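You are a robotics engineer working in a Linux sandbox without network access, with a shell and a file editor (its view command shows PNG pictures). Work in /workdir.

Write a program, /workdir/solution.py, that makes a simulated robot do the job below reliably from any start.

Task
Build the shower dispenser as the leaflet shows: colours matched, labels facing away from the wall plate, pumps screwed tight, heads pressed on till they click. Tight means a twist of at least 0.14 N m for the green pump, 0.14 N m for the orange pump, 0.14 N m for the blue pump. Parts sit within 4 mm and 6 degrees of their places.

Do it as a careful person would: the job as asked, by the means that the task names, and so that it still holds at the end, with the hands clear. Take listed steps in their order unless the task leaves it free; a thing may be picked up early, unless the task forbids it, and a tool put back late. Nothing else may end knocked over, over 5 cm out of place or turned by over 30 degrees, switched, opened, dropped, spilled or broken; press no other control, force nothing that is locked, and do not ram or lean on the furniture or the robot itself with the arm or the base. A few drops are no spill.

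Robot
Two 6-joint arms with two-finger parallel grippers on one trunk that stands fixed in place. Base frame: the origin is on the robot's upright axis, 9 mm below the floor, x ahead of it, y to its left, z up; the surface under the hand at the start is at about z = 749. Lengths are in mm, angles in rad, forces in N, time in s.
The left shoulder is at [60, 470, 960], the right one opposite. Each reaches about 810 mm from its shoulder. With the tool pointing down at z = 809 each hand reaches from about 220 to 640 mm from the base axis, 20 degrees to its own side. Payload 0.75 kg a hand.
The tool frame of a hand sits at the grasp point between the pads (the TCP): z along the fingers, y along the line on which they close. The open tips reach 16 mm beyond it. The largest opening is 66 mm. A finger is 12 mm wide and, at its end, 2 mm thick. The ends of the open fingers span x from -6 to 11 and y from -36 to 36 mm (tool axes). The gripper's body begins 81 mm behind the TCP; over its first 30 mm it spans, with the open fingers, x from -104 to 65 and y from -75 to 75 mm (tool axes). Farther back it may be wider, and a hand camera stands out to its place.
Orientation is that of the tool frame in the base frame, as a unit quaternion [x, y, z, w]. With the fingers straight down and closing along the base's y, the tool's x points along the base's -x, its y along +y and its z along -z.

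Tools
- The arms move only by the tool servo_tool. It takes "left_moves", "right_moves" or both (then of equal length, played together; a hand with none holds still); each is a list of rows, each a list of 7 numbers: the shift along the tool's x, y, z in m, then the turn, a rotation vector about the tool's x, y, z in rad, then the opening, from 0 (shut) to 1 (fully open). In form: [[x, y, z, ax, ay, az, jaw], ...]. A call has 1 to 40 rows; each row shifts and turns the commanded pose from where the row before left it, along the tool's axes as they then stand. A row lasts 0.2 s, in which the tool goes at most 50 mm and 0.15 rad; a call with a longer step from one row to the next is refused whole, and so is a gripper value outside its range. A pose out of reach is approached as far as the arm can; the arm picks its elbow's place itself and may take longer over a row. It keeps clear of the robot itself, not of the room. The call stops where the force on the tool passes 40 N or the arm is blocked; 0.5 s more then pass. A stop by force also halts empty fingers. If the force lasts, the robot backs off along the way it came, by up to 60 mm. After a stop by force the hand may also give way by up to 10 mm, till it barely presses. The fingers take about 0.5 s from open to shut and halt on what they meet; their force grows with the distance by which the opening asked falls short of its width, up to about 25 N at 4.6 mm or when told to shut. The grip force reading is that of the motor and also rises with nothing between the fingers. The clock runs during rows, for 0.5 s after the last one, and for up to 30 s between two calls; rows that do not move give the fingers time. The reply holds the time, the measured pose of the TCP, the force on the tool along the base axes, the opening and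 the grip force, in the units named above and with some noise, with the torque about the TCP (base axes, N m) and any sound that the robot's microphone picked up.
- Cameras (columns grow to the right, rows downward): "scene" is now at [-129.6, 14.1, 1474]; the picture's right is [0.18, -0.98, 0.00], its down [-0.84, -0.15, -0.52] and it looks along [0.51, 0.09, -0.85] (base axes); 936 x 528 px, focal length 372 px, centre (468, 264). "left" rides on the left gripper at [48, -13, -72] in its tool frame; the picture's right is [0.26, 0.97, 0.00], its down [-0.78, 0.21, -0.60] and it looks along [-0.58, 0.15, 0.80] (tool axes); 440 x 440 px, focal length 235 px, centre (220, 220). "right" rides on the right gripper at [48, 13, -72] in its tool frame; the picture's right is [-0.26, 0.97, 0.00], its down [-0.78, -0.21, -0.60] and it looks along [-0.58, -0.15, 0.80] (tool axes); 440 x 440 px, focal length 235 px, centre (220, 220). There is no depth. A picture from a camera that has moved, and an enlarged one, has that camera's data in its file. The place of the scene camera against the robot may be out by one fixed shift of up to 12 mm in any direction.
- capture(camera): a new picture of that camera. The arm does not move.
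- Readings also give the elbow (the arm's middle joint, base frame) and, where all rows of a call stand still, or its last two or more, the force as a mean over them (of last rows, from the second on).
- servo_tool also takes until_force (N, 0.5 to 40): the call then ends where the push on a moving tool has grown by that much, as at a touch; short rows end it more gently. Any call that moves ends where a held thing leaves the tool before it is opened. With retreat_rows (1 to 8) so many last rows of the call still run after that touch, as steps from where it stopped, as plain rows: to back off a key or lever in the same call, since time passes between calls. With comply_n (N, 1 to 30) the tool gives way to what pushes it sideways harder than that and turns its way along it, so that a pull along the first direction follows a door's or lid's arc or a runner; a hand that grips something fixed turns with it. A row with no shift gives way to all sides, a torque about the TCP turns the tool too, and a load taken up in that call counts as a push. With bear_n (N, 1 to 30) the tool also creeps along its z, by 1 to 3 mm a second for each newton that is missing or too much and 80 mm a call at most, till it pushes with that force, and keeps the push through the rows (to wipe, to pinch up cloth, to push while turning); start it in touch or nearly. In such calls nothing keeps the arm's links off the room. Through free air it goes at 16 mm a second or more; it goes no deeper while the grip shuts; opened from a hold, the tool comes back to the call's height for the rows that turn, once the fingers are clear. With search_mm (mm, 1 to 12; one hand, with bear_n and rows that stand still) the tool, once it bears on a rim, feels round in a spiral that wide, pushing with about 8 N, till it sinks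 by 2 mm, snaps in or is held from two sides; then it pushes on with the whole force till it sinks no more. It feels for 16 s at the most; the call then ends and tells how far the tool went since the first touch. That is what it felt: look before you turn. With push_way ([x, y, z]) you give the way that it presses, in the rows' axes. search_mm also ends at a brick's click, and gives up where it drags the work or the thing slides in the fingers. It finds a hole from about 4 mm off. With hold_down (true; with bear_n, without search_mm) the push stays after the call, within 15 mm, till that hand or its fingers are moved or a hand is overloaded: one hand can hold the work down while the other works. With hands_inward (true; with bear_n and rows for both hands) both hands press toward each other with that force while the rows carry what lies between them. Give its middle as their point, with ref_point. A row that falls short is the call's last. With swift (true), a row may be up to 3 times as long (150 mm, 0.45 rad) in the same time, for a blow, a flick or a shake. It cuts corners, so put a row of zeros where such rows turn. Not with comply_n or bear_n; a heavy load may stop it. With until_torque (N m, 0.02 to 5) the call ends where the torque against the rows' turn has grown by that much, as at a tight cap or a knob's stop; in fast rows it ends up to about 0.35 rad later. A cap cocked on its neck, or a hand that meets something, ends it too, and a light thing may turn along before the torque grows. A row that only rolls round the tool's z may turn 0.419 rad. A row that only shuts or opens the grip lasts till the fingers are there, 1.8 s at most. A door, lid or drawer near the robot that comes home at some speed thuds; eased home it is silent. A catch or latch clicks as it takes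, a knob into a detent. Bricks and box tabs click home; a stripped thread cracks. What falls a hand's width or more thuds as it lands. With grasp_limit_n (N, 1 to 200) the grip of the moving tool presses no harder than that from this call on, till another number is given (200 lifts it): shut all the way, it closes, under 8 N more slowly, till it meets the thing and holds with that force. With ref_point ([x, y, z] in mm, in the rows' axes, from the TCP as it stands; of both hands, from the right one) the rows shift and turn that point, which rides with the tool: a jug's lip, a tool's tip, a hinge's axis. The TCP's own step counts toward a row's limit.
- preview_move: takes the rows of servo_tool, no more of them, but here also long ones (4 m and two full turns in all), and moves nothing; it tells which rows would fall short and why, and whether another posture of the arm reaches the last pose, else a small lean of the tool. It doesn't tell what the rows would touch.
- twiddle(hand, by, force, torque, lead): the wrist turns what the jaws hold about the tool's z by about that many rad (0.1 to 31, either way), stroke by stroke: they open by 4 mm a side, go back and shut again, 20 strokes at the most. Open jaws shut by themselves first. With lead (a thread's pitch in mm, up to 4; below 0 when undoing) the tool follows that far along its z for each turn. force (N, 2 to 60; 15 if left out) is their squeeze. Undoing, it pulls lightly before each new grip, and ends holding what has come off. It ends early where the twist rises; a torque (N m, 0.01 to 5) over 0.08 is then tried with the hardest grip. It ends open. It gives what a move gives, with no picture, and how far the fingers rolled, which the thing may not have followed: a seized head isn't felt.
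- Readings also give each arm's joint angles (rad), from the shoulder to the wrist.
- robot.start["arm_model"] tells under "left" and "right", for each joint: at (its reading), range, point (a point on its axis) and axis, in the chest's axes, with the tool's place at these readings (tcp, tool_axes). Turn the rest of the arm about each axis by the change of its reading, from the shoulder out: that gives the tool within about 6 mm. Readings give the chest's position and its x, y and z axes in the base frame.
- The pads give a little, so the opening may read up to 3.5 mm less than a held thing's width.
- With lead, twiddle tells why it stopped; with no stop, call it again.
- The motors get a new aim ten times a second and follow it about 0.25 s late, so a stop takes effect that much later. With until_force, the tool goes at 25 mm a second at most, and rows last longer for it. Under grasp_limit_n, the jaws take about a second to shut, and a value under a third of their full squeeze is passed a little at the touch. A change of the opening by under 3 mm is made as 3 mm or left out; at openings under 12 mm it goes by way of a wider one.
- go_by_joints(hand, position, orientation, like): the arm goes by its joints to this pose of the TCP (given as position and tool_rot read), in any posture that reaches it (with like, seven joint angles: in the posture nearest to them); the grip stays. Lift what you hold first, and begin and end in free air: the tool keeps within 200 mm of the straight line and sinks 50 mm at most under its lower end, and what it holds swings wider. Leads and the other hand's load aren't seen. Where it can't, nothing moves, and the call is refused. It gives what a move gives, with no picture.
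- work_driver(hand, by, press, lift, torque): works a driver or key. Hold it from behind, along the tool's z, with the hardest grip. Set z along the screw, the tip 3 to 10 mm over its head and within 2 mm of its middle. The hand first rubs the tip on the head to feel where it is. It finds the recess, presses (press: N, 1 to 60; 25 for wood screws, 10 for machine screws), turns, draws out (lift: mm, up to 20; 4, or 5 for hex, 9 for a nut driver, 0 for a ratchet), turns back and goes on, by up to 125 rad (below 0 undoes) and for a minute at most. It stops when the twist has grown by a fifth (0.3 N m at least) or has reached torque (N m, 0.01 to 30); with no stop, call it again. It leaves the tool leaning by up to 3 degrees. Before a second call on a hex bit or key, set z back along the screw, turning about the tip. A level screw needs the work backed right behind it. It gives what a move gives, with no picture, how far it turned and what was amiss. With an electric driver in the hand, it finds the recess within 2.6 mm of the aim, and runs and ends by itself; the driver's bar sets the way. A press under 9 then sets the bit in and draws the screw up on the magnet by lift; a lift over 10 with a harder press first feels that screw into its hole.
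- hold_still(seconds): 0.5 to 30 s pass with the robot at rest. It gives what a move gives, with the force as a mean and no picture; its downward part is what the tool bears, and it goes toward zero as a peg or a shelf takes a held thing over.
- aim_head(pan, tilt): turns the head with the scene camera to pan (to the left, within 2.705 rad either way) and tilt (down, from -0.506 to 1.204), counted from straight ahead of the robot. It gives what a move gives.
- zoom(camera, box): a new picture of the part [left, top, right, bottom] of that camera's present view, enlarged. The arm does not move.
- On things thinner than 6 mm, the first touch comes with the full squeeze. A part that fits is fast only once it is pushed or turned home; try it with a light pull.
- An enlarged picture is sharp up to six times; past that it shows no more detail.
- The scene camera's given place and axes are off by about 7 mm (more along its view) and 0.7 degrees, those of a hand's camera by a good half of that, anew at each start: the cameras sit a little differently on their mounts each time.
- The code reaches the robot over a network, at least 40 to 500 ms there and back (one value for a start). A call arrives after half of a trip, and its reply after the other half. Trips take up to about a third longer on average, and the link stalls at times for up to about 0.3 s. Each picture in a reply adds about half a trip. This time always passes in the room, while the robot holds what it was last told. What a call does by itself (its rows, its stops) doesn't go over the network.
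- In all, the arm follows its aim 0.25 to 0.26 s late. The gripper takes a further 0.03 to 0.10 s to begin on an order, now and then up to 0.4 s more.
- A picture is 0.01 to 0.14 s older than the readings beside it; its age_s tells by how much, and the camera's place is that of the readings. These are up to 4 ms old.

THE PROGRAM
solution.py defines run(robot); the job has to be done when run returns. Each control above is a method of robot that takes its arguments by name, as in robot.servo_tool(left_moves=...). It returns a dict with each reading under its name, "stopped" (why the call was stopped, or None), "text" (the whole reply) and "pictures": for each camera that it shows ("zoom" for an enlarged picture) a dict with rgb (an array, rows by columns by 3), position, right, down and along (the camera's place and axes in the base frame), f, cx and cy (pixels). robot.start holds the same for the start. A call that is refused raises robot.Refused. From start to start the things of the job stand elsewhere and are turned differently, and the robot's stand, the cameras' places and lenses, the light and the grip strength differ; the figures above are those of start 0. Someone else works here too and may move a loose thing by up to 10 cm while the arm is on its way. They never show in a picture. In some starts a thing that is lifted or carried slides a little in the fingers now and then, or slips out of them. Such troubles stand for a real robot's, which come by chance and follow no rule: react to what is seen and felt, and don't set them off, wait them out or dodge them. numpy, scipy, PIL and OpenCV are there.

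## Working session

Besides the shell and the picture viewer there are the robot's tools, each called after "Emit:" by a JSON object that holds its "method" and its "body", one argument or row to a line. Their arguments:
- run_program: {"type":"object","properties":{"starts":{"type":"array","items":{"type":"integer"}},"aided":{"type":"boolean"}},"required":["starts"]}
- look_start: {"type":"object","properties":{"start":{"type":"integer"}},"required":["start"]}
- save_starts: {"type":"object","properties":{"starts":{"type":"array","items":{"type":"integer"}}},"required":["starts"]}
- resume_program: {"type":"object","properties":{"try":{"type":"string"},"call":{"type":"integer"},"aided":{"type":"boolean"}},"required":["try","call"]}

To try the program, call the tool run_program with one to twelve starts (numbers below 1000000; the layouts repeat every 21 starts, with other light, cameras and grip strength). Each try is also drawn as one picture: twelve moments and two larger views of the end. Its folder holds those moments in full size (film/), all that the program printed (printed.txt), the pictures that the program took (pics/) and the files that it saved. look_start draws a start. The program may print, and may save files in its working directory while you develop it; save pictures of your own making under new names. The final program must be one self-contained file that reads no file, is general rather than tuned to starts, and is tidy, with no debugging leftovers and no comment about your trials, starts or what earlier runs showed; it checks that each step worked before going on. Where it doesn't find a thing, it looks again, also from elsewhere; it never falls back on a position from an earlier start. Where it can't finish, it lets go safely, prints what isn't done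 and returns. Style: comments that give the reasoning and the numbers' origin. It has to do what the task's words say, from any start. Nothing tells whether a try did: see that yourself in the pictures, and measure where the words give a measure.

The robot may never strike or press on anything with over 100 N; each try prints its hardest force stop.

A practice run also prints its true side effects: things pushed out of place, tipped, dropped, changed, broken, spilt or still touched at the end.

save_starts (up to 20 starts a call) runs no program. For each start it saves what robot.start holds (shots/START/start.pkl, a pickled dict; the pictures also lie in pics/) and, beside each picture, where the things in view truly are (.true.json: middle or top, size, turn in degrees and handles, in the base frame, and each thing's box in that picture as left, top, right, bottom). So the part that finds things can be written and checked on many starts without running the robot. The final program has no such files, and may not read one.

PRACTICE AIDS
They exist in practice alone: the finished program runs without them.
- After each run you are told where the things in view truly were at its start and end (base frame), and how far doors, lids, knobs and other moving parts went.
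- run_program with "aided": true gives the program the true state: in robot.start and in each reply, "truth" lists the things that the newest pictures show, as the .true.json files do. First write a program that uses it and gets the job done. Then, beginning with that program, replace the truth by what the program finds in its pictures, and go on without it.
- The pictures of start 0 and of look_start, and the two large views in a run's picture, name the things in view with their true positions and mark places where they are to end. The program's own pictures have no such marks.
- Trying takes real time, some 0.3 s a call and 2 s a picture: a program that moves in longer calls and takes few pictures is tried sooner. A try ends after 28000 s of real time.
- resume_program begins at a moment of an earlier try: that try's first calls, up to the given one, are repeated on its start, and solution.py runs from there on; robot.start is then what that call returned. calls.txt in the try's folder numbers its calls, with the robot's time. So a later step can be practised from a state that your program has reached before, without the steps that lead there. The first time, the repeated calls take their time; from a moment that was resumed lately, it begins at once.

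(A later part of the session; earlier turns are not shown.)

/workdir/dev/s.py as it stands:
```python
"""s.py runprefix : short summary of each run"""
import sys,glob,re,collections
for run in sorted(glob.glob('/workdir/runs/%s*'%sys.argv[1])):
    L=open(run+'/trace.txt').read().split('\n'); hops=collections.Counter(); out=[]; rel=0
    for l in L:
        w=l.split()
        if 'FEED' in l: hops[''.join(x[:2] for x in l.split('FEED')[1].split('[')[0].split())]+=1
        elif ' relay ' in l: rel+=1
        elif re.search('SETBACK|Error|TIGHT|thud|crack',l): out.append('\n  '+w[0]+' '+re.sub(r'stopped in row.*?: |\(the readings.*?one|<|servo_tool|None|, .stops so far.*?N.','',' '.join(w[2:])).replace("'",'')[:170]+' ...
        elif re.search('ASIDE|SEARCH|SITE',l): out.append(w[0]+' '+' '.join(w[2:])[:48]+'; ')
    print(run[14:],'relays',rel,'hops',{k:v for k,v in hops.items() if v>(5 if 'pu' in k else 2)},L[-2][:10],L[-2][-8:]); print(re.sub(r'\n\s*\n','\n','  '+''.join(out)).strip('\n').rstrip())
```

Emit:
{"method": "run_program", "body": {
  "starts": [75,76,77,78,79,80,81,82,84,85,86,87]
}}

```text
start 75: the program ran to its end; ended at 1638 s after 813 calls; force stops 0; side effects: none; picture: runs/062_start75/film.png
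truly, at the start (base frame, mm): dispenser bracket middle [394.0, -108.0, 772.0], turned 67.0 degrees; shampoo bottle middle [391.0, 265.0, 809.0], turned -160.0 degrees; green collar middle [272.0, -9.0, 741.0], turned -71.0 degrees; conditioner bottle middle [517.0, 200.0, 809.0], turned 155.0 degrees; orange collar middle [601.0, 355.0, 741.0], turned -54.0 degrees; body wash bottle middle [431.0, 358.0, 809.0], turned 133.0 degrees; blue collar middle [632.0, 267.0, 741.0], turned 5.0 degrees; neck plate middle [555.0, -110.0, 745.0], turned 82.0 degrees; green pump middle [516.0, -198.0, 755.0], turned 169.0 degrees; orange pump middle [316.0, -469.0, 748.0], turned 144.0 degrees; orange pump head middle [284.0, -128.0, 746.0], turned -87.0 degrees; blue pump middle [271.0, -178.0, 748.0], turned -179.0 degrees; blue pump head middle [264.0, -217.0, 745.0], turned 139.0 degrees
truly, at the end (base frame, mm): dispenser bracket middle [423.0, 119.0, 772.0], turned 45.0 degrees; shampoo bottle middle [371.0, 64.0, 813.0], turned 44.0 degrees; green collar middle [371.0, 63.0, 864.0], turned -162.0 degrees; conditioner bottle middle [424.0, 117.0, 813.0], turned 44.0 degrees; orange collar middle [424.0, 116.0, 864.0], turned -161.0 degrees; body wash bottle middle [477.0, 170.0, 813.0], turned 43.0 degrees; blue collar middle [477.0, 170.0, 864.0], turned 40.0 degrees; neck plate middle [424.0, 116.0, 852.0], turned 45.0 degrees; green pump middle [371.0, 64.0, 834.0], turned -120.0 degrees; green pump head middle [380.0, 56.0, 909.0], turned 46.0 degrees; orange pump middle [424.0, 117.0, 834.0], turned -79.0 degrees; orange pump head middle [432.0, 109.0, 909.0], turned 45.0 degrees; blue pump middle [477.0, 170.0, 834.0], turned 84.0 degrees; blue pump head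 middle [485.0, 162.0, 909.0], turned 44.0 degrees
Trying to put the blue bottle in: the left arm was stopped: stopped in row 4 (left hand): the held thing left the tool; the commanded pose is now the measured one
The dispenser is built.

start 76: the program ran to its end; ended at 1529 s after 819 calls; force stops 0; side effects: none; picture: runs/062_start76/film.png
truly, at the start (base frame, mm): dispenser bracket middle [552.0, -339.0, 783.0], turned -96.0 degrees; shampoo bottle middle [597.0, -40.0, 821.0], turned 37.0 degrees; green collar middle [481.0, -92.0, 753.0], turned -70.0 degrees; conditioner bottle middle [371.0, 232.0, 821.0], turned 115.0 degrees; orange collar middle [614.0, 55.0, 753.0], turned -22.0 degrees; body wash bottle middle [699.0, 185.0, 821.0], turned -17.0 degrees; blue collar middle [522.0, 362.0, 753.0], turned 71.0 degrees; neck plate middle [388.0, -39.0, 756.0], turned -95.0 degrees; green pump middle [303.0, -410.0, 760.0], turned -66.0 degrees; green pump head middle [265.0, -400.0, 757.0], turned -152.0 degrees; orange pump middle [383.0, -256.0, 760.0], turned -68.0 degrees; orange pump head middle [651.0, -455.0, 757.0], turned -126.0 degrees; blue pump middle [280.0, -309.0, 760.0], turned 19.0 degrees; blue pump head middle [278.0, -246.0, 757.0], turned 157.0 degrees
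truly, at the end (base frame, mm): dispenser bracket middle [368.0, -144.0, 783.0], turned -75.0 degrees; shampoo bottle middle [347.0, -71.0, 825.0], turned -76.0 degrees; green collar middle [348.0, -71.0, 876.0], turned -146.0 degrees; conditioner bottle middle [366.0, -144.0, 825.0], turned -76.0 degrees; orange collar middle [366.0, -144.0, 876.0], turned -49.0 degrees; body wash bottle middle [385.0, -217.0, 825.0], turned -77.0 degrees; blue collar middle [385.0, -216.0, 876.0], turned 11.0 degrees; neck plate middle [366.0, -144.0, 863.0], turned -76.0 degrees; green pump middle [347.0, -71.0, 845.0], turned 167.0 degrees; green pump head middle [336.0, -74.0, 921.0], turned -76.0 degrees; orange pump middle [366.0, -144.0, 845.0], turned 168.0 degrees; orange pump head middle [355.0, -147.0, 921.0], turned -74.0 degrees; blue pump middle [385.0, -217.0, 845.0], turned 164.0 degrees; blue pump head middle [374.0, -220.0, 921.0], turned -75.0 degrees
The dispenser is built.

start 77: the program ran to its end; ended at 1498 s after 886 calls; force stops 0; side effects: none; picture: runs/062_start77/film.png
truly, at the start (base frame, mm): dispenser bracket middle [549.0, -133.0, 776.0], turned -80.0 degrees; shampoo bottle middle [712.0, 101.0, 813.0], turned -23.0 degrees; green collar middle [534.0, 96.0, 745.0], turned -74.0 degrees; conditioner bottle middle [599.0, 262.0, 813.0], turned -12.0 degrees; orange collar middle [421.0, 27.0, 745.0], turned -21.0 degrees; body wash bottle middle [632.0, -78.0, 813.0], turned -135.0 degrees; blue collar middle [306.0, 160.0, 745.0], turned -61.0 degrees; neck plate middle [396.0, -140.0, 749.0], turned -78.0 degrees; green pump middle [672.0, -182.0, 753.0], turned -83.0 degrees; green pump head middle [588.0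, -318.0, 750.0], turned -153.0 degrees; orange pump middle [382.0, -196.0, 774.0], turned -144.0 degrees; orange pump head middle [479.0, -391.0, 750.0], turned 14.0 degrees; blue pump middle [479.0, -189.0, 764.0], turned 15.0 degrees; blue pump head middle [436.0, -293.0, 750.0], turned 49.0 degrees
truly, at the end (base frame, mm): dispenser bracket middle [434.0, -168.0, 776.0], turned 135.0 degrees; shampoo bottle middle [489.0, -219.0, 817.0], turned 134.0 degrees; green collar middle [488.0, -219.0, 868.0], turned -58.0 degrees; conditioner bottle middle [436.0, -166.0, 817.0], turned 134.0 degrees; orange collar middle [435.0, -166.0, 868.0], turned -37.0 degrees; body wash bottle middle [383.0, -113.0, 817.0], turned 134.0 degrees; blue collar middle [383.0, -112.0, 868.0], turned 17.0 degrees; neck plate middle [435.0, -165.0, 856.0], turned -46.0 degrees; green pump middle [489.0, -219.0, 838.0], turned -55.0 degrees; green pump head middle [497.0, -211.0, 913.0], turned 134.0 degrees; orange pump middle [436.0, -166.0, 838.0], turned -172.0 degrees; orange pump head middle [444.0, -158.0, 913.0], turned 134.0 degrees; blue pump middle [383.0, -113.0, 838.0], turned 174.0 degrees; blue pump head middle [391.0, -105.0, 913.0], turned 135.0 degrees
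Trying to stand the bracket within reach: no grasp takes the bracket to its place
The dispenser is built.

start 78: the program ran to its end; ended at 1506 s after 820 calls; force stops 0; side effects: none; picture: runs/062_start78/film.png
truly, at the start (base frame, mm): dispenser bracket middle [434.0, 12.0, 773.0], turned 85.0 degrees; shampoo bottle middle [328.0, 141.0, 811.0], turned -12.0 degrees; green collar middle [537.0, 124.0, 743.0], turned 76.0 degrees; conditioner bottle middle [468.0, 239.0, 811.0], turned -49.0 degrees; orange collar middle [548.0, -6.0, 743.0], turned 45.0 degrees; body wash bottle middle [364.0, 323.0, 811.0], turned 135.0 degrees; blue collar middle [552.0, 233.0, 743.0], turned -140.0 degrees; neck plate middle [294.0, -30.0, 746.0], turned 66.0 degrees; green pump middle [333.0, -545.0, 750.0], turned 171.0 degrees; green pump head middle [412.0, -282.0, 747.0], turned 14.0 degrees; orange pump middle [409.0, -506.0, 750.0], turned -128.0 degrees; orange pump head middle [599.0, -509.0, 747.0], turned 100.0 degrees; blue pump middle [411.0, -317.0, 750.0], turned -148.0 degrees; blue pump head middle [647.0, -390.0, 747.0], turned 13.0 degrees
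truly, at the end (base frame, mm): dispenser bracket middle [322.0, 116.0, 773.0], turned -91.0 degrees; shampoo bottle middle [320.0, 191.0, 815.0], turned -90.0 degrees; green collar middle [320.0, 190.0, 866.0], turned -31.0 degrees; conditioner bottle middle [319.0, 115.0, 815.0], turned -91.0 degrees; orange collar middle [320.0, 114.0, 866.0], turned -18.0 degrees; body wash bottle middle [319.0, 40.0, 815.0], turned -91.0 degrees; blue collar middle [320.0, 40.0, 866.0], turned 136.0 degrees; neck plate middle [320.0, 114.0, 853.0], turned 90.0 degrees; green pump middle [320.0, 191.0, 835.0], turned -135.0 degrees; green pump head middle [308.0, 190.0, 911.0], turned -88.0 degrees; orange pump middle [319.0, 115.0, 835.0], turned -119.0 degrees; orange pump head middle [308.0, 115.0, 911.0], turned -91.0 degrees; blue pump middle [319.0, 40.0, 835.0], turned -45.0 degrees; blue pump head middle [308.0, 41.0, 911.0], turned -91.0 degrees
The dispenser is built.

start 79: the program ran to its end; ended at 1565 s after 865 calls; force stops 0; side effects: none; picture: runs/062_start79/film.png
truly, at the start (base frame, mm): dispenser bracket middle [576.0, -27.0, 783.0], turned -91.0 degrees; shampoo bottle middle [625.0, 304.0, 821.0], turned 147.0 degrees; green collar middle [312.0, 368.0, 753.0], turned -86.0 degrees; conditioner bottle middle [432.0, 460.0, 821.0], turned 134.0 degrees; orange collar middle [555.0, 367.0, 753.0], turned 93.0 degrees; body wash bottle middle [315.0, 505.0, 821.0], turned 156.0 degrees; blue collar middle [312.0, 286.0, 753.0], turned -70.0 degrees; neck plate middle [457.0, 182.0, 756.0], turned -28.0 degrees; green pump middle [675.0, -310.0, 760.0], turned 44.0 degrees; green pump head middle [599.0, -397.0, 757.0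], turned -104.0 degrees; orange pump middle [360.0, -90.0, 760.0], turned 129.0 degrees; orange pump head middle [491.0, -91.0, 757.0], turned 0.0 degrees; blue pump middle [681.0, -378.0, 760.0], turned -53.0 degrees; blue pump head middle [412.0, -72.0, 757.0], turned 179.0 degrees
truly, at the end (base frame, mm): dispenser bracket middle [448.0, -320.0, 783.0], turned 103.0 degrees; shampoo bottle middle [467.0, -393.0, 825.0], turned 105.0 degrees; green collar middle [468.0, -392.0, 876.0], turned -113.0 degrees; conditioner bottle middle [450.0, -319.0, 825.0], turned 103.0 degrees; orange collar middle [449.0, -319.0, 876.0], turned 5.0 degrees; body wash bottle middle [432.0, -246.0, 825.0], turned 102.0 degrees; blue collar middle [432.0, -247.0, 876.0], turned -77.0 degrees; neck plate middle [449.0, -319.0, 863.0], turned 104.0 degrees; green pump middle [467.0, -393.0, 845.0], turned -80.0 degrees; green pump head middle [478.0, -390.0, 921.0], turned 103.0 degrees; orange pump middle [450.0, -319.0, 845.0], turned -179.0 degrees; orange pump head middle [461.0, -316.0, 921.0], turned 104.0 degrees; blue pump middle [432.0, -246.0, 845.0], turned 64.0 degrees; blue pump head middle [443.0, -244.0, 921.0], turned 103.0 degrees
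The dispenser is built.

start 80: the program ran to its end; ended at 1564 s after 768 calls; force stops 0; side effects: none; picture: runs/062_start80/film.png
truly, at the start (base frame, mm): dispenser bracket middle [486.0, -95.0, 771.0], turned -103.0 degrees; shampoo bottle middle [513.0, 324.0, 809.0], turned 175.0 degrees; green collar middle [382.0, 284.0, 741.0], turned 150.0 degrees; conditioner bottle middle [620.0, 340.0, 809.0], turned 162.0 degrees; orange collar middle [391.0, 197.0, 741.0], turned -19.0 degrees; body wash bottle middle [688.0, 168.0, 809.0], turned 159.0 degrees; blue collar middle [507.0, 213.0, 741.0], turned 87.0 degrees; neck plate middle [400.0, -10.0, 744.0], turned 92.0 degrees; green pump middle [261.0, -298.0, 748.0], turned 174.0 degrees; green pump head middle [532.0, -208.0, 745.0], turned 86.0 degrees; orange pump middle [581.0, -24.0, 748.0], turned 59.0 degrees; orange pump head middle [272.0, -470.0, 745.0], turned 44.0 degrees; blue pump middle [267.0, -156.0, 748.0], turned 172.0 degrees; blue pump head middle [583.0, -238.0, 745.0], turned -3.0 degrees
truly, at the end (base frame, mm): dispenser bracket middle [373.0, -263.0, 771.0], turned 73.0 degrees; shampoo bottle middle [353.0, -335.0, 813.0], turned 73.0 degrees; green collar middle [352.0, -335.0, 864.0], turned 148.0 degrees; conditioner bottle middle [375.0, -263.0, 813.0], turned 73.0 degrees; orange collar middle [374.0, -263.0, 864.0], turned -173.0 degrees; body wash bottle middle [396.0, -192.0, 813.0], turned 73.0 degrees; blue collar middle [396.0, -192.0, 864.0], turned 115.0 degrees; neck plate middle [374.0, -263.0, 851.0], turned -107.0 degrees; green pump middle [353.0, -335.0, 833.0], turned -62.0 degrees; green pump head middle [364.0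, -338.0, 909.0], turned 74.0 degrees; orange pump middle [375.0, -263.0, 833.0], turned 117.0 degrees; orange pump head middle [386.0, -266.0, 909.0], turned 74.0 degrees; blue pump middle [396.0, -192.0, 833.0], turned 149.0 degrees; blue pump head middle [407.0, -196.0, 909.0], turned 72.0 degrees
Trying to stand the bracket within reach: the fingers missed the plate
The dispenser is built.

start 81: the program ran to its end; ended at 2728 s after 1856 calls; force stops 0; side effects: none; picture: runs/062_start81/film.png
truly, at the start (base frame, mm): dispenser bracket middle [423.0, -58.0, 780.0], turned -107.0 degrees; shampoo bottle middle [329.0, 83.0, 817.0], turned -73.0 degrees; green collar middle [595.0, -18.0, 749.0], turned -96.0 degrees; conditioner bottle middle [628.0, 296.0, 817.0], turned 107.0 degrees; orange collar middle [591.0, 62.0, 749.0], turned 20.0 degrees; body wash bottle middle [433.0, 145.0, 817.0], turned 163.0 degrees; blue collar middle [526.0, 143.0, 749.0], turned -122.0 degrees; neck plate middle [307.0, -107.0, 753.0], turned -96.0 degrees; green pump middle [458.0, -574.0, 757.0], turned 141.0 degrees; green pump head middle [354.0, -275.0, 754.0], turned 78.0 degrees; orange pump middle [475.0, -119.0, 757.0], turned -131.0 degrees; orange pump head middle [287.0, -273.0, 754.0], turned 95.0 degrees; blue pump middle [499.0, -200.0, 757.0], turned 17.0 degrees; blue pump head middle [481.0, -387.0, 754.0], turned -112.0 degrees; dispenser leaflet middle [745.0, -177.0, 878.0], turned -104.0 degrees
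truly, at the end (base frame, mm): dispenser bracket middle [427.0, 272.0, 780.0], turned -15.0 degrees; shampoo bottle middle [353.0, 288.0, 821.0], turned -15.0 degrees; green collar middle [353.0, 288.0, 872.0], turned -15.0 degrees; conditioner bottle middle [427.0, 269.0, 821.0], turned -15.0 degrees; orange collar middle [427.0, 270.0, 872.0], turned 129.0 degrees; body wash bottle middle [499.0, 250.0, 821.0], turned -16.0 degrees; blue collar middle [499.0, 251.0, 872.0], turned 93.0 degrees; neck plate middle [426.0, 269.0, 860.0], turned -14.0 degrees; green pump middle [353.0, 288.0, 842.0], turned 51.0 degrees; green pump head middle [351.0, 277.0, 918.0], turned -14.0 degrees; orange pump middle [427.0, 269.0, 842.0], turned 58.0 degrees; orange pump head middle [424.0, 258.0, 918.0], turned -14.0 degrees; blue pump middle [499.0, 250.0, 842.0], turned 106.0 degrees; blue pump head middle [496.0, 239.0, 918.0], turned -14.0 degrees
Trying to put the green collar on: the green collar does not sit right
Trying to put the green pump in: the green pump does not go in
Trying to put the green pump in: the green pump does not go in
Trying to put the green pump in: the green pump does not go in
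Trying to put the green pump in: the green pump does not go in
Trying to put the green pump in: the green pump does not go in
Trying to put the green pump in: the green pump does not go in
Trying to put the green pump in: the green pump does not go in
The dispenser is built.

start 82: the program ran to its end; ended at 1722 s after 842 calls; force stops 0; side effects: none; picture: runs/062_start82/film.png
truly, at the start (base frame, mm): dispenser bracket middle [410.0, -197.0, 770.0], turned 69.0 degrees; shampoo bottle middle [625.0, -158.0, 808.0], turned -80.0 degrees; green collar middle [595.0, 24.0, 740.0], turned 127.0 degrees; conditioner bottle middle [503.0, 84.0, 808.0], turned 13.0 degrees; orange collar middle [494.0, 3.0, 740.0], turned 140.0 degrees; body wash bottle middle [587.0, -280.0, 808.0], turned 162.0 degrees; blue collar middle [439.0, 349.0, 740.0], turned -161.0 degrees; neck plate middle [314.0, 15.0, 743.0], turned 75.0 degrees; green pump middle [256.0, -190.0, 747.0], turned 74.0 degrees; green pump head middle [585.0, -388.0, 744.0], turned -41.0 degrees; orange pump middle [258.0, -297.0, 747.0], turned -121.0 degrees; orange pump head middle [238.0, -468.0, 744.0], turned 17.0 degrees; blue pump middle [357.0, -406.0, 747.0], turned -127.0 degrees; blue pump head middle [485.0, -442.0, 744.0], turned -44.0 degrees; dispenser leaflet middle [800.0, -202.0, 868.0], turned -96.0 degrees
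truly, at the end (base frame, mm): 
Trying to stand the bracket within reach: the plate has moved
Trying to stand the bracket within reach: no grasp takes the plate to its place
Trying to put the neck plate on: the plate is not at its place
Trying to put the neck plate on: the fingers missed the plate
Trying to put the neck plate on: the fingers missed the plate
Trying to put the neck plate on: the plate is not where it was
Trying to put the neck plate on: the plate is not at its place
Trying to put the neck plate on: the plate does not go in
Trying to put the neck plate on: the bracket is not where it was
Trying to put the neck plate on: the bracket is not where it was
Trying to put the neck plate on: the plate has left the fingers
Not done: put the neck plate on, put the green collar on, put the orange collar on, put the blue collar on, put the green pump in, put the orange pump in, put the blue pump in, screw the green pump tight, screw the orange pump tight, screw the blue pump tight, press the green head on, press the orange head on, press the blue head on

start 84: the program ran to its end; ended at 1814 s after 1047 calls; force stops 0; side effects: none; picture: runs/062_start84/film.png
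truly, at the start (base frame, mm): dispenser bracket middle [515.0, -7.0, 767.0], turned -80.0 degrees; shampoo bottle middle [685.0, 141.0, 805.0], turned 9.0 degrees; green collar middle [552.0, 233.0, 737.0], turned -119.0 degrees; conditioner bottle middle [571.0, 320.0, 805.0], turned 148.0 degrees; orange collar middle [598.0, 469.0, 737.0], turned 156.0 degrees; body wash bottle middle [668.0, 48.0, 805.0], turned -71.0 degrees; blue collar middle [670.0, 235.0, 737.0], turned -38.0 degrees; neck plate middle [371.0, 111.0, 740.0], turned -93.0 degrees; green pump middle [314.0, -308.0, 744.0], turned -169.0 degrees; green pump head middle [418.0, -371.0, 741.0], turned -121.0 degrees; orange pump middle [412.0, -75.0, 744.0], turned -8.0 degrees; orange pump head middle [374.0, -294.0, 741.0], turned 128.0 degrees; blue pump middle [526.0, -221.0, 744.0], turned 177.0 degrees; blue pump head middle [354.0, -144.0, 741.0], turned 150.0 degrees
truly, at the end (base frame, mm): dispenser bracket middle [377.0, 157.0, 767.0], turned -89.0 degrees; shampoo bottle middle [373.0, 231.0, 809.0], turned -89.0 degrees; green collar middle [373.0, 231.0, 860.0], turned -20.0 degrees; conditioner bottle middle [375.0, 157.0, 809.0], turned -90.0 degrees; orange collar middle [375.0, 157.0, 860.0], turned 71.0 degrees; body wash bottle middle [376.0, 83.0, 809.0], turned -89.0 degrees; blue collar middle [376.0, 83.0, 860.0], turned -32.0 degrees; neck plate middle [375.0, 157.0, 847.0], turned -89.0 degrees; green pump middle [373.0, 231.0, 829.0], turned 63.0 degrees; green pump head middle [362.0, 232.0, 905.0], turned -96.0 degrees; orange pump middle [375.0, 157.0, 829.0], turned -112.0 degrees; orange pump head middle [363.0, 156.0, 905.0], turned -88.0 degrees; blue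 pump middle [376.0, 83.0, 829.0], turned -137.0 degrees; blue pump head middle [364.0, 83.0, 905.0], turned -89.0 degrees
Trying to put the green collar on: the green collar does not go in
Trying to press the green head on: the green head has not clicked
Not done: the green head has clicked on with its spout askew.
The dispenser is built.

start 85: the program ran to its end; ended at 1434 s after 747 calls; force stops 0; side effects: none; picture: runs/062_start85/film.png
truly, at the start (base frame, mm): dispenser bracket middle [586.0, -101.0, 772.0], turned 116.0 degrees; shampoo bottle middle [567.0, 359.0, 809.0], turned -20.0 degrees; green collar middle [632.0, 240.0, 741.0], turned -168.0 degrees; conditioner bottle middle [548.0, 80.0, 809.0], turned 163.0 degrees; orange collar middle [400.0, 301.0, 741.0], turned -175.0 degrees; body wash bottle middle [451.0, 124.0, 809.0], turned -92.0 degrees; blue collar middle [309.0, 330.0, 741.0], turned 23.0 degrees; neck plate middle [304.0, 81.0, 745.0], turned -86.0 degrees; green pump middle [375.0, -308.0, 748.0], turned 152.0 degrees; green pump head middle [465.0, -212.0, 746.0], turned -39.0 degrees; orange pump middle [365.0, -185.0, 749.0], turned -89.0 degrees; orange pump head middle [455.0, -275.0, 746.0], turned 73.0 degrees; blue pump middle [330.0, -367.0, 748.0], turned 133.0 degrees; blue pump head middle [406.0, -26.0, 746.0], turned 151.0 degrees; dispenser leaflet middle [789.0, -147.0, 869.0], turned -88.0 degrees
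truly, at the end (base frame, mm): dispenser bracket middle [341.0, 116.0, 772.0], turned 89.0 degrees; shampoo bottle middle [342.0, 40.0, 813.0], turned 88.0 degrees; green collar middle [341.0, 41.0, 864.0], turned 129.0 degrees; conditioner bottle middle [342.0, 116.0, 813.0], turned 88.0 degrees; orange collar middle [342.0, 116.0, 864.0], turned 124.0 degrees; body wash bottle middle [343.0, 191.0, 813.0], turned 88.0 degrees; blue collar middle [343.0, 191.0, 864.0], turned -44.0 degrees; neck plate middle [342.0, 116.0, 852.0], turned -91.0 degrees; green pump middle [342.0, 40.0, 834.0], turned -35.0 degrees; green pump head middle [353.0, 40.0, 909.0], turned 90.0 degrees; orange pump middle [342.0, 116.0, 834.0], turned 81.0 degrees; orange pump head middle [354.0, 116.0, 909.0], turned 90.0 degrees; blue pump middle [343.0, 191.0, 834.0], turned -115.0 degrees; blue pump head middle [354.0, 191.0, 909.0], turned 90.0 degrees
The dispenser is built.

start 86: the program ran to its end; ended at 1593 s after 868 calls; force stops 1, the hardest at 41 N; side effects: none; picture: runs/062_start86/film.png
truly, at the start (base frame, mm): dispenser bracket middle [583.0, 32.0, 775.0], turned -101.0 degrees; shampoo bottle middle [419.0, 307.0, 812.0], turned -10.0 degrees; green collar middle [247.0, 452.0, 744.0], turned 160.0 degrees; conditioner bottle middle [541.0, 396.0, 812.0], turned 35.0 degrees; orange collar middle [322.0, 119.0, 744.0], turned 164.0 degrees; body wash bottle middle [585.0, 225.0, 812.0], turned 30.0 degrees; blue collar middle [481.0, 104.0, 744.0], turned -23.0 degrees; neck plate middle [449.0, -84.0, 748.0], turned -108.0 degrees; green pump middle [395.0, -123.0, 759.0], turned 79.0 degrees; green pump head middle [424.0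, 230.0, 749.0], turned 155.0 degrees; orange pump middle [398.0, -247.0, 752.0], turned 16.0 degrees; orange pump head middle [604.0, -178.0, 749.0], turned -12.0 degrees; blue pump middle [592.0, -312.0, 752.0], turned 97.0 degrees; blue pump head middle [402.0, -356.0, 749.0], turned 12.0 degrees
truly, at the end (base frame, mm): dispenser bracket middle [323.0, 117.0, 775.0], turned -89.0 degrees; shampoo bottle middle [319.0, 191.0, 816.0], turned -89.0 degrees; green collar middle [319.0, 191.0, 867.0], turned 129.0 degrees; conditioner bottle middle [321.0, 116.0, 816.0], turned -89.0 degrees; orange collar middle [320.0, 116.0, 867.0], turned 121.0 degrees; body wash bottle middle [322.0, 42.0, 816.0], turned -89.0 degrees; blue collar middle [323.0, 42.0, 867.0], turned 9.0 degrees; neck plate middle [320.0, 116.0, 855.0], turned 92.0 degrees; green pump middle [319.0, 191.0, 837.0], turned -119.0 degrees; green pump head middle [307.0, 191.0, 913.0], turned -87.0 degrees; orange pump middle [321.0, 116.0, 837.0], turned -115.0 degrees; orange pump head middle [309.0, 116.0, 913.0], turned -89.0 degrees; blue pump middle [322.0, 42.0, 837.0], turned -107.0 degrees; blue pump head middle [311.0, 41.0, 912.0], turned -88.0 degrees
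Trying to press the orange head on: the orange head has not clicked
The dispenser is built.

start 87: the program ran to its end; ended at 1596 s after 836 calls; force stops 0; side effects: none; picture: runs/062_start87/film.png
truly, at the start (base frame, mm): dispenser bracket middle [416.0, 90.0, 766.0], turned -82.0 degrees; shampoo bottle middle [302.0, 292.0, 803.0], turned -64.0 degrees; green collar middle [220.0, 137.0, 735.0], turned 170.0 degrees; conditioner bottle middle [327.0, 478.0, 803.0], turned 151.0 degrees; body wash bottle middle [562.0, 160.0, 803.0], turned 51.0 degrees; blue collar middle [489.0, 379.0, 735.0], turned 140.0 degrees; neck plate middle [298.0, -2.0, 739.0], turned -104.0 degrees; green pump middle [462.0, -454.0, 742.0], turned 178.0 degrees; green pump head middle [375.0, -193.0, 740.0], turned -145.0 degrees; orange pump middle [242.0, -93.0, 743.0], turned 77.0 degrees; orange pump head middle [627.0, -61.0, 740.0], turned 90.0 degrees; blue pump middle [290.0, -104.0, 751.0], turned -151.0 degrees; blue pump head middle [399.0, -306.0, 740.0], turned -169.0 degrees
truly, at the end (base frame, mm): dispenser bracket middle [370.0, 120.0, 766.0], turned 59.0 degrees; shampoo bottle middle [333.0, 56.0, 807.0], turned 58.0 degrees; green collar middle [333.0, 55.0, 858.0], turned -55.0 degrees; conditioner bottle middle [371.0, 118.0, 807.0], turned 59.0 degrees; orange collar middle [372.0, 118.0, 858.0], turned 122.0 degrees; body wash bottle middle [411.0, 183.0, 807.0], turned 58.0 degrees; blue collar middle [411.0, 182.0, 858.0], turned -53.0 degrees; neck plate middle [371.0, 118.0, 846.0], turned 58.0 degrees; green pump middle [333.0, 56.0, 828.0], turned -50.0 degrees; green pump head middle [342.0, 50.0, 903.0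], turned 60.0 degrees; orange pump middle [371.0, 118.0, 828.0], turned 77.0 degrees; orange pump head middle [381.0, 112.0, 903.0], turned 58.0 degrees; blue pump middle [411.0, 183.0, 828.0], turned 83.0 degrees; blue pump head middle [421.0, 177.0, 904.0], turned 58.0 degrees
The dispenser is built.
```

```bash
cd /workdir && python3 dev/s.py 062 | sed -n '/start81/,/start85/p' | cut -c1-200; ls runs/062_start82 | head -30
```

```text
062_start81 relays 14 hops {'pl': 6, 'grpu': 71, 'orpu': 6, 'blpu': 9} 1856  2728  cpu 265
  41 SITE 8.016990070126045 [440. 280.] -15.000000000; 41 ASIDE orange pump; 
  295 SETBACK the green collar does not sit right [fit_collar, fit]
  518 SETBACK the green pump does not go in [fit_pump, fit, feed]
  630 SETBACK the green pump does not go in [fit_pump, fit, feed]
  746 SETBACK the green pump does not go in [fit_pump, fit, feed]
  852 SETBACK the green pump does not go in [fit_pump, fit, feed]
  965 SETBACK the green pump does not go in [fit_pump, fit, feed]
  1075 SETBACK the green pump does not go in [fit_pump, fit, feed]
  1183 SETBACK the green pump does not go in [fit_pump, fit, feed]
062_start82 relays 9 hops {'blbo': 3, 'pl': 15} 842  1719   cpu 314
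  40 SITE 6.224595464347832 [ 400. -120.] 135.0; 40 ASIDE plate; 
  47 SETBACK the plate has moved [place_bracket, put_aside, pick, grip]
  54 SITE 6.229525748967618 [ 400. -120.] 135.0; 54 ASIDE plate; 60 SEARCH plate [383.8 -26.2 748.8]; 63 SEARCH plate [192.5 -15. 748.8]; 75 SEARCH plate [383.8 -26.2 748.8]; 78 SEARCH plate [192.5 15
  80 SETBACK no grasp takes the plate to its place [place_bracket, put_aside, pick, choose_grasp, cheapest]
  87 SITE 2.386625355611064 [ 400. -120.] 135.0; 
  288 SETBACK the plate is not at its place [fit_plate, fit]
  300 ASIDE green pump; 
  335 SETBACK the fingers missed the plate [fit_plate, fit, bring, pick, grip]
  363 SETBACK the fingers missed the plate [fit_plate, fit, bring, pick, grip]
  380 SETBACK the plate is not where it was [fit_plate, fit, bring, pick, confirm]
  413 SEARCH plate [ 293.8 -116.2 749.5]; 
  428 TIGHT route 0.54
  460 SETBACK the plate is not at its place [fit_plate, fit]
  552 SETBACK the plate does not go in [fit_plate, fit, feed]
  590 SEARCH plate [ 308.8 -187.5 755.5]; 
  680 SETBACK the bracket is not where it was [fit_plate, fit, look_ahead]
  711 SETBACK the bracket is not where it was [fit_plate, fit, look_ahead]
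  832 SETBACK the plate has left the fingers [fit_plate, fit, __exit__, venture, move]
062_start84 relays 6 hops {'grco': 9, 'orco': 3, 'blco': 3, 'grhe': 6, 'orhe': 4} 1047  1814  cpu 134
  39 SITE 10.81098524569504 [380. 160.] -90.000000000; 39 ASIDE plate; 57 ASIDE orange pump; 
  317 SETBACK the green collar does not go in [fit_collar, fit, feed]
  881 SETBACK the green head has not clicked [fit_head]
062_start85 relays 3 hops {'orpu': 6} 747  1434   cpu 110
bal
calls.txt
film
film.png
log.pkl
pics
printed.txt
solution.py
state_040.pkl
state_047.pkl
state_080.pkl
state_105.pkl
state_142.pkl
state_200.pkl
state_244.pkl
state_288.pkl
state_335.pkl
state_363.pkl
state_380.pkl
state_460.pkl
state_552.pkl
state_680.pkl
state_711.pkl
state_832.pkl
state_842.pkl
trace.txt
```

View /workdir/runs/062_start82/film.png

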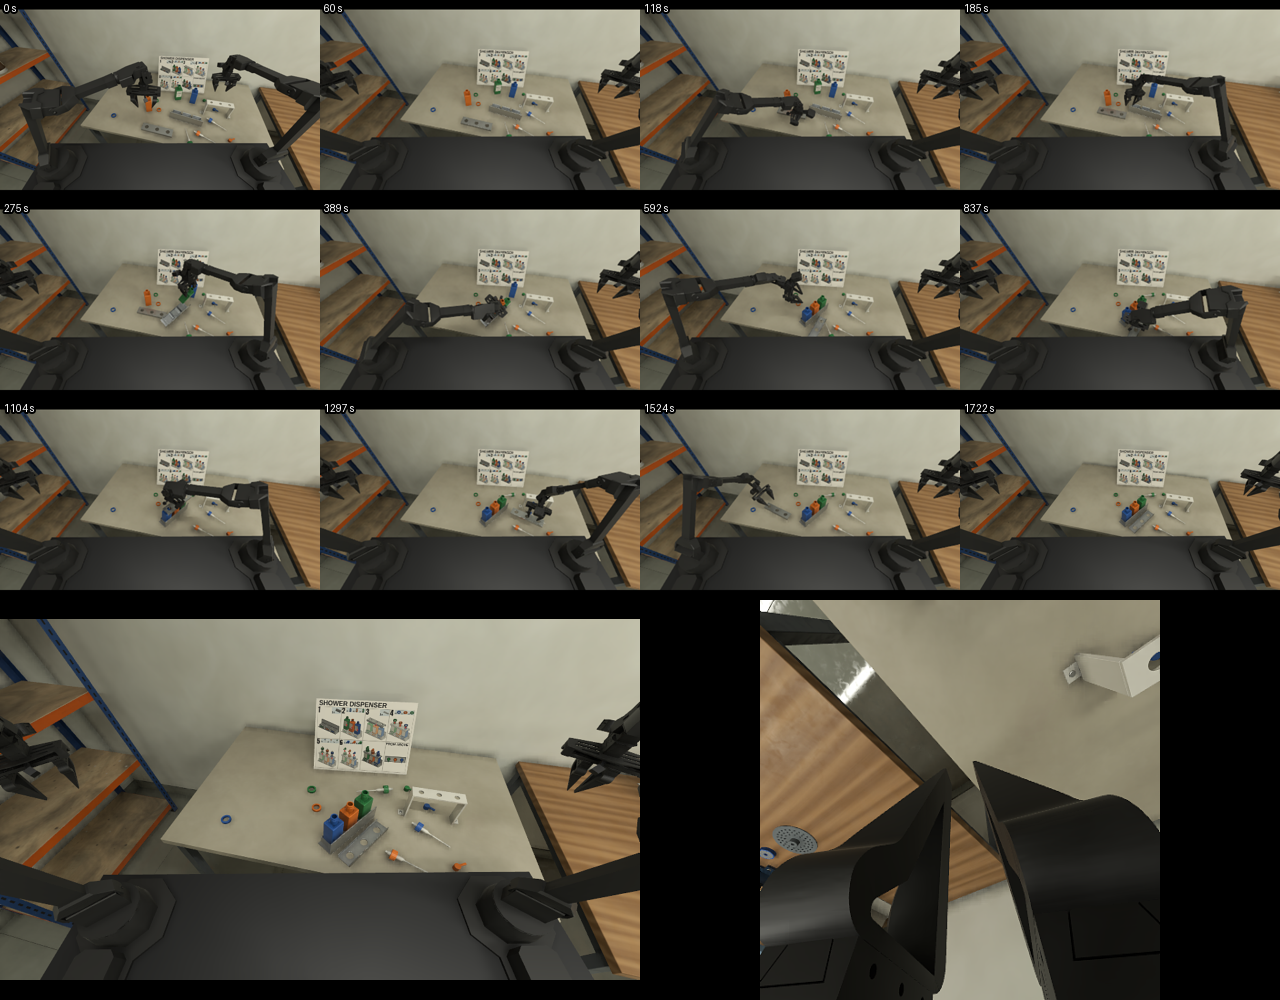

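```bash
cd /workdir && awk '$1>=244 && $1<=290' runs/062_start82/trace.txt | cut -c1-200 | grep -v "mv .  " ; ls runs/062_start82/bal | awk -F. '$1>=244 && $1<=290' | tr '\n' ' '
```

```text
244   490   look r gbo:0.55 obo:0.74 bbo:0.63 br:0.61 gpu:0.50 opu:0.69
244   490   LABEL 20 20
244   490 STAGE put the blue bottle in cpu 75
244   490  plan plate left w 54 at [407.5  15.5 757.6] tilt 40 q [ 0.7  0.9  1.4  1.   0.7 -1.8] cost 1.4
247   504   look l gbo:0.75 obo:0.80 bbo:0.76 br:0.68 oco:0.82 pl:0.73 pl:0.74
247   504  plan plate left w 54 at [407.6  15.4 757.4] tilt 40 q [ 0.7  0.9  1.4  1.   0.8 -1.8] cost 1.0
251   509   look l pl:0.79
253   512     mv l T [397.  11. 754.] miss [-0.5 -1.4  0.5] [ 1  2 -6  0  5  2] F [-9  9  6] op 66.0
254   514  gripped plate 53.5 of 54 force 30.1
256   516   look l gbo:0.00!13 gbo:0.14 obo:0.02!49 obo:0.31!49 bbo:0.05 bbo:0.12!17 pl:0.76 pl:0.76 oco:0.80 LOST ['gbo', 'obo', 'bbo'] in hand [-2.3  0.3  1.2  0.2 -0.5  0.5]
256   516  bring plate GOAL [ 367.4 -139.7  848.4] 132
258   525   look l obo:0.00 pl:0.61 pl:0.59 bpu:0.79 LOST ['obo'] in hand [-2.2  0.2  1.   0.3 -0.4  0.4]
260   527   look l obo:0.00 pl:0.44 pl:0.41 opu:0.79 bpu:0.60 LOST ['obo'] in hand [-2.4  0.6 -1.3  0.2 -2.6 -0.3]
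265   535     mv l T [ 329. -123.  895.] miss [-2.7 -0.2 -0.3] [  2  -2   2  16   1 -15] F [-5 11  1] op 53.5
266   535   look l pl:0.32 pl:0.33 in hand [-2.4  0.6 -1.3  0.2 -2.6 -0.3]
266   535   FEED plate [-3.4  0.  -7.2] 0.0 depth 7.2 12.0 elbow 1.24
267   538     mv l T [ 331. -126.  879.] miss [-1.5 -2.4  6.4] [  3  -8  -3   5  -1 -13] F [ 1 -3  6] op 53.5
267   538   DOWN [-1.4 -2.9  7.4]
270   541   look l gbo:0.00 gbo:0.01 obo:0.00 obo:0.05 bbo:0.00 bbo:0.19 bpu:0.60 pl:0.13 pl:0.29 LOST ['gbo', 'obo', 'bbo']
271   541   look l gbo:0.00 gbo:0.01 obo:0.00 obo:0.04!24 bbo:0.00 bbo:0.24 bpu:0.54 bhe:0.81 pl:0.07 pl:0.13 LOST ['gbo', 'obo', 'bbo', 'pl']
274   554   look r gbo:0.14 gbo:0.41 obo:0.03 obo:0.17!16 bbo:0.00 bbo:0.12 br:0.54 gpu:0.09!35 gpu:0.57 opu:0.76 ghe:0.86 pl:0.05 pl:0.03 LOST ['obo', 'bbo', 'pl']
275   554   look r gbo:0.13 gbo:0.36 obo:0.03 obo:0.17!15 bbo:0.00 bbo:0.11 br:0.48 gpu:0.53 opu:0.61 oco:0.83 pl:0.09 pl:0.01 LOST ['obo', 'bbo', 'pl']
277   563   look r gbo:0.03 gbo:0.22 obo:0.00 obo:0.15 bbo:0.00 bbo:0.34 br:0.09 pl:0.00!14 pl:0.02!13 LOST ['gbo', 'obo', 'br', 'pl']
278   563   look r gbo:0.01 gbo:0.19!14 obo:0.00 obo:0.13 bbo:0.00 bbo:0.18!15 br:0.06 br:0.21 gco:0.52 pl:0.01!32 pl:0.00 LOST ['gbo', 'obo', 'bbo', 'br', 'pl']
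280   569   look r gbo:0.20!29 gbo:0.38 obo:0.01 obo:0.25!14 bbo:0.00 bbo:0.09 br:0.35 br:0.45 gpu:0.68 pl:0.03 pl:0.01 LOST ['obo', 'bbo', 'pl']
281   569   look r gbo:0.14 gbo:0.35 obo:0.01 obo:0.22!15 bbo:0.00 bbo:0.18 br:0.44 gpu:0.71 oco:0.83 pl:0.01!12 pl:0.01 LOST ['obo', 'bbo', 'pl']
283   577   look r gbo:0.00 gbo:0.16 obo:0.00 obo:0.29!17 bbo:0.02 bbo:0.23 br:0.45 gpu:0.61 opu:0.53 pl:0.00 pl:0.15!16 LOST ['gbo', 'bbo', 'pl']
284   577   look r gbo:0.00 gbo:0.14 obo:0.00 obo:0.29!19 bbo:0.04 bbo:0.24 br:0.45 gpu:0.62 opu:0.57 oco:0.76 ghe:0.84 pl:0.00 pl:0.00 LOST ['gbo', 'bbo', 'pl']
287   591   look l gbo:0.00!14 gbo:0.05 obo:0.00 obo:0.07 bbo:0.01 bbo:0.09 br:0.17 br:0.32 gpu:0.36 gpu:0.34 pl:0.10 pl:0.06 LOST ['gbo', 'obo', 'bbo', 'pl']
288   591   look l gbo:0.00 gbo:0.00 obo:0.01!12 obo:0.08 bbo:0.00 bbo:0.20!20 br:0.15!15 br:0.04 gpu:0.42 gpu:0.46 ohe:0.81 pl:0.13!14 pl:0.10!18 LOST ['gbo', 'obo', 'bbo', 'br', 'pl']
288   591 SETBACK the plate is not at its place ['fit_plate', 'fit']
288   591 STAGE setback cpu 95
244.png 247.png 251.png 256.png 258.png 260.png 266.png 270.png 271.png 274.png 275.png 277.png 278.png 280.png 281.png 283.png 284.png 287.png 288.png 
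```

```bash
cd /workdir && R=runs/062_start82/bal; python3 dev/bal.py 4 0.8 $R/247.png $R/251.png $R/256.png $R/258.png $R/266.png $R/270.png $R/274.png $R/287.png; awk '$1>=244 && $1<=258' runs/062_start82/trace.txt | cut -c1-200 | grep "mv .  "; cat src/78_scout.py
```

```text
245   496     mv r   [ 301. -642. 1059.] miss [ 0.7 -0.4 -1.2] [-1  6 -2  2  1 -2] F [10 -7  2] op 66.0
246   504     mv l   [407.  36. 826.] miss [ 2.4 -1.1  1.7] [ 0 -1 -5 -1 -5 -4] F [-4  2  4] op 66.0
248   506     mv l   [400.  25. 780.] miss [-0.4  2.4 -4. ] [-3  7 -1 -5  6  6] F [-9 10  5] op 66.0
249   508     mv l   [401.  19. 779.] miss [ 1.  -1.1  2.4] [ 1 -4  1  4 -5 -6] F [-3  4  6] op 66.0
250   509     mv l   [400.  20. 777.] miss [-0.  -0.1  0.5] [ 1 -2  1 -3 -2  6] F [-3  2  4] op 66.0
252   511     mv l   [397.  17. 758.] miss [-1.3  2.1 -3.7] [-2  6  2 -3  4  2] F [-8  9  7] op 66.0
255   516     mv l   [401.  28. 793.] miss [-1.   0.2 -3.4] [ 1  7 -2 -1  1 -2] F [ 12 -12 -11] op 53.5
257   525     mv l   [ 334. -126.  932.] miss [-0.3 -1.1  1.5] [ 2  1 -6 -2  3  3] F [-4 13  0] op 53.5

# ---------------------------------------------------------------------------------------------
# Finding the parts and keeping track of them
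# ---------------------------------------------------------------------------------------------

def facing(arm, waist, radius, height, tilt=0.0, swing=0.0, roll=0.0):
    """Joint angles with the tool at a radius from the shoulder, tilted outwards from straight down."""
    tool = (shift(60, -470 * arm.side, height) @ turn("z", arm.side * waist) @ shift(x=radius)
            @ turn("z", arm.side * swing) @ turn("y", np.pi - tilt) @ turn("z", arm.side * roll))
    return joints_for(arm.side, tool)


class Scout:
    """Takes the cameras to where they are needed. Only one arm is out over the table at a time."""

    def __init__(self, robot):
        self.kalman = Filter()
        self.sight = Sight(robot, self.kalman)
        self.parts, self.table = self.sight.parts, self.sight.table
        self.bracket, self.plate = self.parts["bracket", METAL], self.parts["plate", METAL]
        self.arms = [Arm(robot, self.kalman, name) for name in ("left", "right")]
        self.room = Room(self.sight, self.arms)
        self.lost = set()  # parts that are not where the map has them

    def park(self, arm):
        """Takes the arm out to its own side, clear of the work and of the scene camera's view."""
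        parked = facing(arm, -0.62, 295, 1060)
        if abs(arm.q - parked)[:3].max() > 0.1:
            arm.hurry(self.room.route(arm, parked))

    def travel(self, arm, q):
        for other in self.arms:
            if other is not arm:
                self.park(other)
        arm.hurry(self.room.route(arm, limited(q)))

    def look(self, arm, touched=(), close_on=None, parts=None):
        """Brings the map up to date with a picture from the hand. Returns it, and the verdict on each part."""
        picture = self.sight.picture(arm.camera, close_on)
        verdicts = {}
        for part in sorted(parts or self.sight.known(), key=lambda part: part in touched):
            stirs = (GRIPPED, SLIPPED) if part.in_hand else (TOUCHED if part in touched else STILL, MOVED)
            verdicts[part] = self.sight.follow(arm.camera, picture, part, stirs)
        trace("look", self, arm, verdicts)
        return picture, verdicts

    def survey(self):
        """Looks the whole table over with the scene camera, for parts that are new or have moved."""
        for arm in self.arms:
            self.park(arm)
        sight, missed = self.sight, {part: part.pose for part in self.lost}
        if sight.scene is None:
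            sight.aim_scene_camera()
        picture = sight.panorama()
        sight.find_leaflet(picture)
        verdicts = {part: part.known and sight.follow(sight.scene, picture, part) for part in self.parts.values()}
        stack = [part for part in sight.known() if part.footing is self.bracket]
        if len(stack) > 1 and np.mean([verdicts[part] is True for part in stack]) < 0.4:
            sight.find_stack(picture, stack)
            verdicts.update({part: sight.follow(sight.scene, picture, part) for part in stack})
        # A part that is half hidden is found once the thing in front of it is in the map.
        for part in 2 * list(self.parts.values()):
            rests = part.rests if part in self.lost else part.rests[:1]
            if not verdicts[part] and part.holder is None and sight.find(sight.scene, picture, part, rests):
                verdicts[part] = True
        self.lost |= {part for part in sight.loose() if verdicts[part] is False}
        # A part that seems to be just where it was missed still has to be seen from close by.
        self.lost -= {part for part, T in missed.items() if verdicts[part] and np.linalg.norm((part.pose - T)[:3, 3]) > 8}
        sight.find_leaflet(picture)  # again, now that the parts have told the table's height
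        trace("look", self, None, verdicts)
        return picture

    def calibrate(self, arm):
        """Looks at the table in five unlike postures, which sorts out the errors of the arm and its camera."""
        height = self.table.pose[2, 3] + 215
        for waist, radius, tilt, swing, roll in ((0.2, 340, 0, 0, -0.3), (0.95, 430, 0.25, -0.9, 1.3),
                                                 (0.7, 520, 0, 0, 2.6), (0.6, 590, 0.55, 0.8, -0.4),
                                                 (0.15, 470, 0.1, 0, -1.9)):
            self.travel(arm, facing(arm, waist, radius, height, tilt, swing, roll))
            picture, verdicts = self.look(arm)
            for part in self.parts.values():
                if verdicts.get(part, False) is False:
                    self.sight.find(arm.camera, picture, part, part.rests[:1])

    def view(self, points, distance, shunned=()):
        """Takes a hand to where its camera sees most of these points, away from the shunned eyes. Returns the arm."""
        middle, options = points.mean(0), []
        attitudes = np.array([turn("z", a) @ turn("y", np.pi - tilt) @ turn("z", roll)
                              for a, tilt, roll in grid(full_circle(12), (0.1, 0.45, 0.8), full_circle(8))])
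        for arm, farther in itertools.product(self.arms, (0, 60, 130)):
            # The middle is to show above the fingertips, a quarter of the way down the picture.
            tools, ahead = attitudes.copy(), carry(arm.camera.local, (distance + farther) * unit(np.array([0, -0.35, 1])))
            tools[:, :3, 3] = middle - tools[:, :3, :3] @ ahead
            q = arm.model.solve(tools)
            costs = strain(q) + 0.5 * np.linalg.norm((q - arm.q) * (2, 1, 1, 1, 1, 0.6), axis=1) + farther / 25
            options += [(costs[k], arm, tools[k]) for k in np.flatnonzero(within_range(q))]
        balls, items, best = hand_balls(FULL_OPENING), self.room.items(), (np.inf, None, None)
        for cost, arm, tool in sorted(options, key=by_cost):
            eye, centres = tool @ arm.camera.local, carry(tool, balls[:, :3])
            cost += sum(6 * np.exp(-np.linalg.norm(eye[:3, 3] - old) / (0.5 * distance)) for old in shunned)
            if (cost < best[0] and (centres[:, 2] - balls[:, 3]).min() > self.table.pose[2, 3] + 25
                    and clearance(items, centres, balls[:, 3]) > 25):
                seen = arm.camera.framed(carry(inverse(eye), points)) & self.sight.unhidden(eye[:3, 3], points)
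                best = min(best, (cost + 10 * (1 - seen.mean()), arm, tool), key=by_cost)
        _, arm, tool = best
        if arm is None:
            raise Setback("no hand can get a view")
        arm.jaw = FULL_OPENING
        self.travel(arm, arm.model.solve(tool))
        return arm

    def search(self, part):
        """Looks for a part that is not in the map or is lost: with the scene camera, and then from close by,
        first where its colour shows unexplained, where it was last, and where that camera cannot see."""
        sight = self.sight
        camera, picture = sight.scene, self.survey()
        points = grid(np.r_[185:230:15, 230:740:30], np.arange(-660, 661, 30), [self.table.pose[2, 3] + 12])
        # The deck hides 60 mm of the table from the scene camera, and no hand gets behind the leaflet.
        points = points[(sight.inside_rim(points + (60, 0, 0)) > 0)
                        & (clearance(self.room.items(part), points[:, None], 0) > 0)
                        & (clearance(sight.fixtures(), points[:, None] + (0, 0, 90), 0) > 0)]
        apart = np.linalg.norm(points[:, None] - points, axis=2)
        odds, unseen, eyes = np.where(sight.unhidden(camera.pose[:3, 3], points, part), 0.1, 1), np.ones(len(points)), []
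        odds += part.known * np.exp(-np.linalg.norm((points - part.pose[:3, 3])[:, :2], axis=1) / 80)
        while (part in self.lost or not part.known) and len(eyes) < 16:
            for clue in sight.clues(camera, picture, part):
                odds += 10 * np.exp(-np.linalg.norm(points - clue, axis=1) / 25)
            nearby = apart[(np.exp(-apart / 50) @ (odds * unseen)).argmax()] < 80
            likeliest = points[np.argsort(-odds * unseen * nearby)[:8]]
            unseen[nearby] *= 0.4
            trace("say", "SEARCH", part.name, likeliest.mean(0))
            try:
                arm = self.view(likeliest, 210, eyes)
            except Setback:
                eyes.append(likeliest[0])
                continue
            camera, picture = arm.camera, self.look(arm)[0]
            eyes.append(camera.pose[:3, 3])
            unseen[camera.framed(carry(inverse(camera.pose), points)) & sight.unhidden(eyes[-1], points, part)] *= 0.4
            if (sight.find(camera, picture, part, part.rests)
                    or any(sight.find(camera, sight.picture(camera, clue + part.shape.reach * 1.5 * CUBE), part, part.rests)
                           for clue in sight.clues(camera, picture, part)[:2])):
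                self.lost.discard(part)
        if part in self.lost or not part.known:
            raise Setback(f"the {part.name} is nowhere to be seen")

    def examine(self, part):
        """Finds a part anew from close by; from afar, a small one may be mixed up with what it touches."""
        arm = self.view(carry(part.pose, part.shape.skin), 150 + part.shape.reach)
        pictures = self.look(arm)[0], self.sight.picture(arm.camera, part.surroundings(35))
        if any(self.sight.find(arm.camera, picture, part, part.rests) for picture in pictures[::-1]):
            self.lost.discard(part)
        else:
            self.lost.add(part)
            self.search(part)

    def confirm(self, arm, part):
        """Looks for the part where the hand expects it, and failing that all over the picture."""
        picture, verdicts = self.look(arm, [part])
        if verdicts[part] or self.look(arm, [part], part.surroundings(12))[1][part]:
            return True
        if not self.sight.find(arm.camera, picture, part, part.rests):
            self.lost.add(part)
            raise Setback(f"the {part.name} is not where it was")
        return False
```

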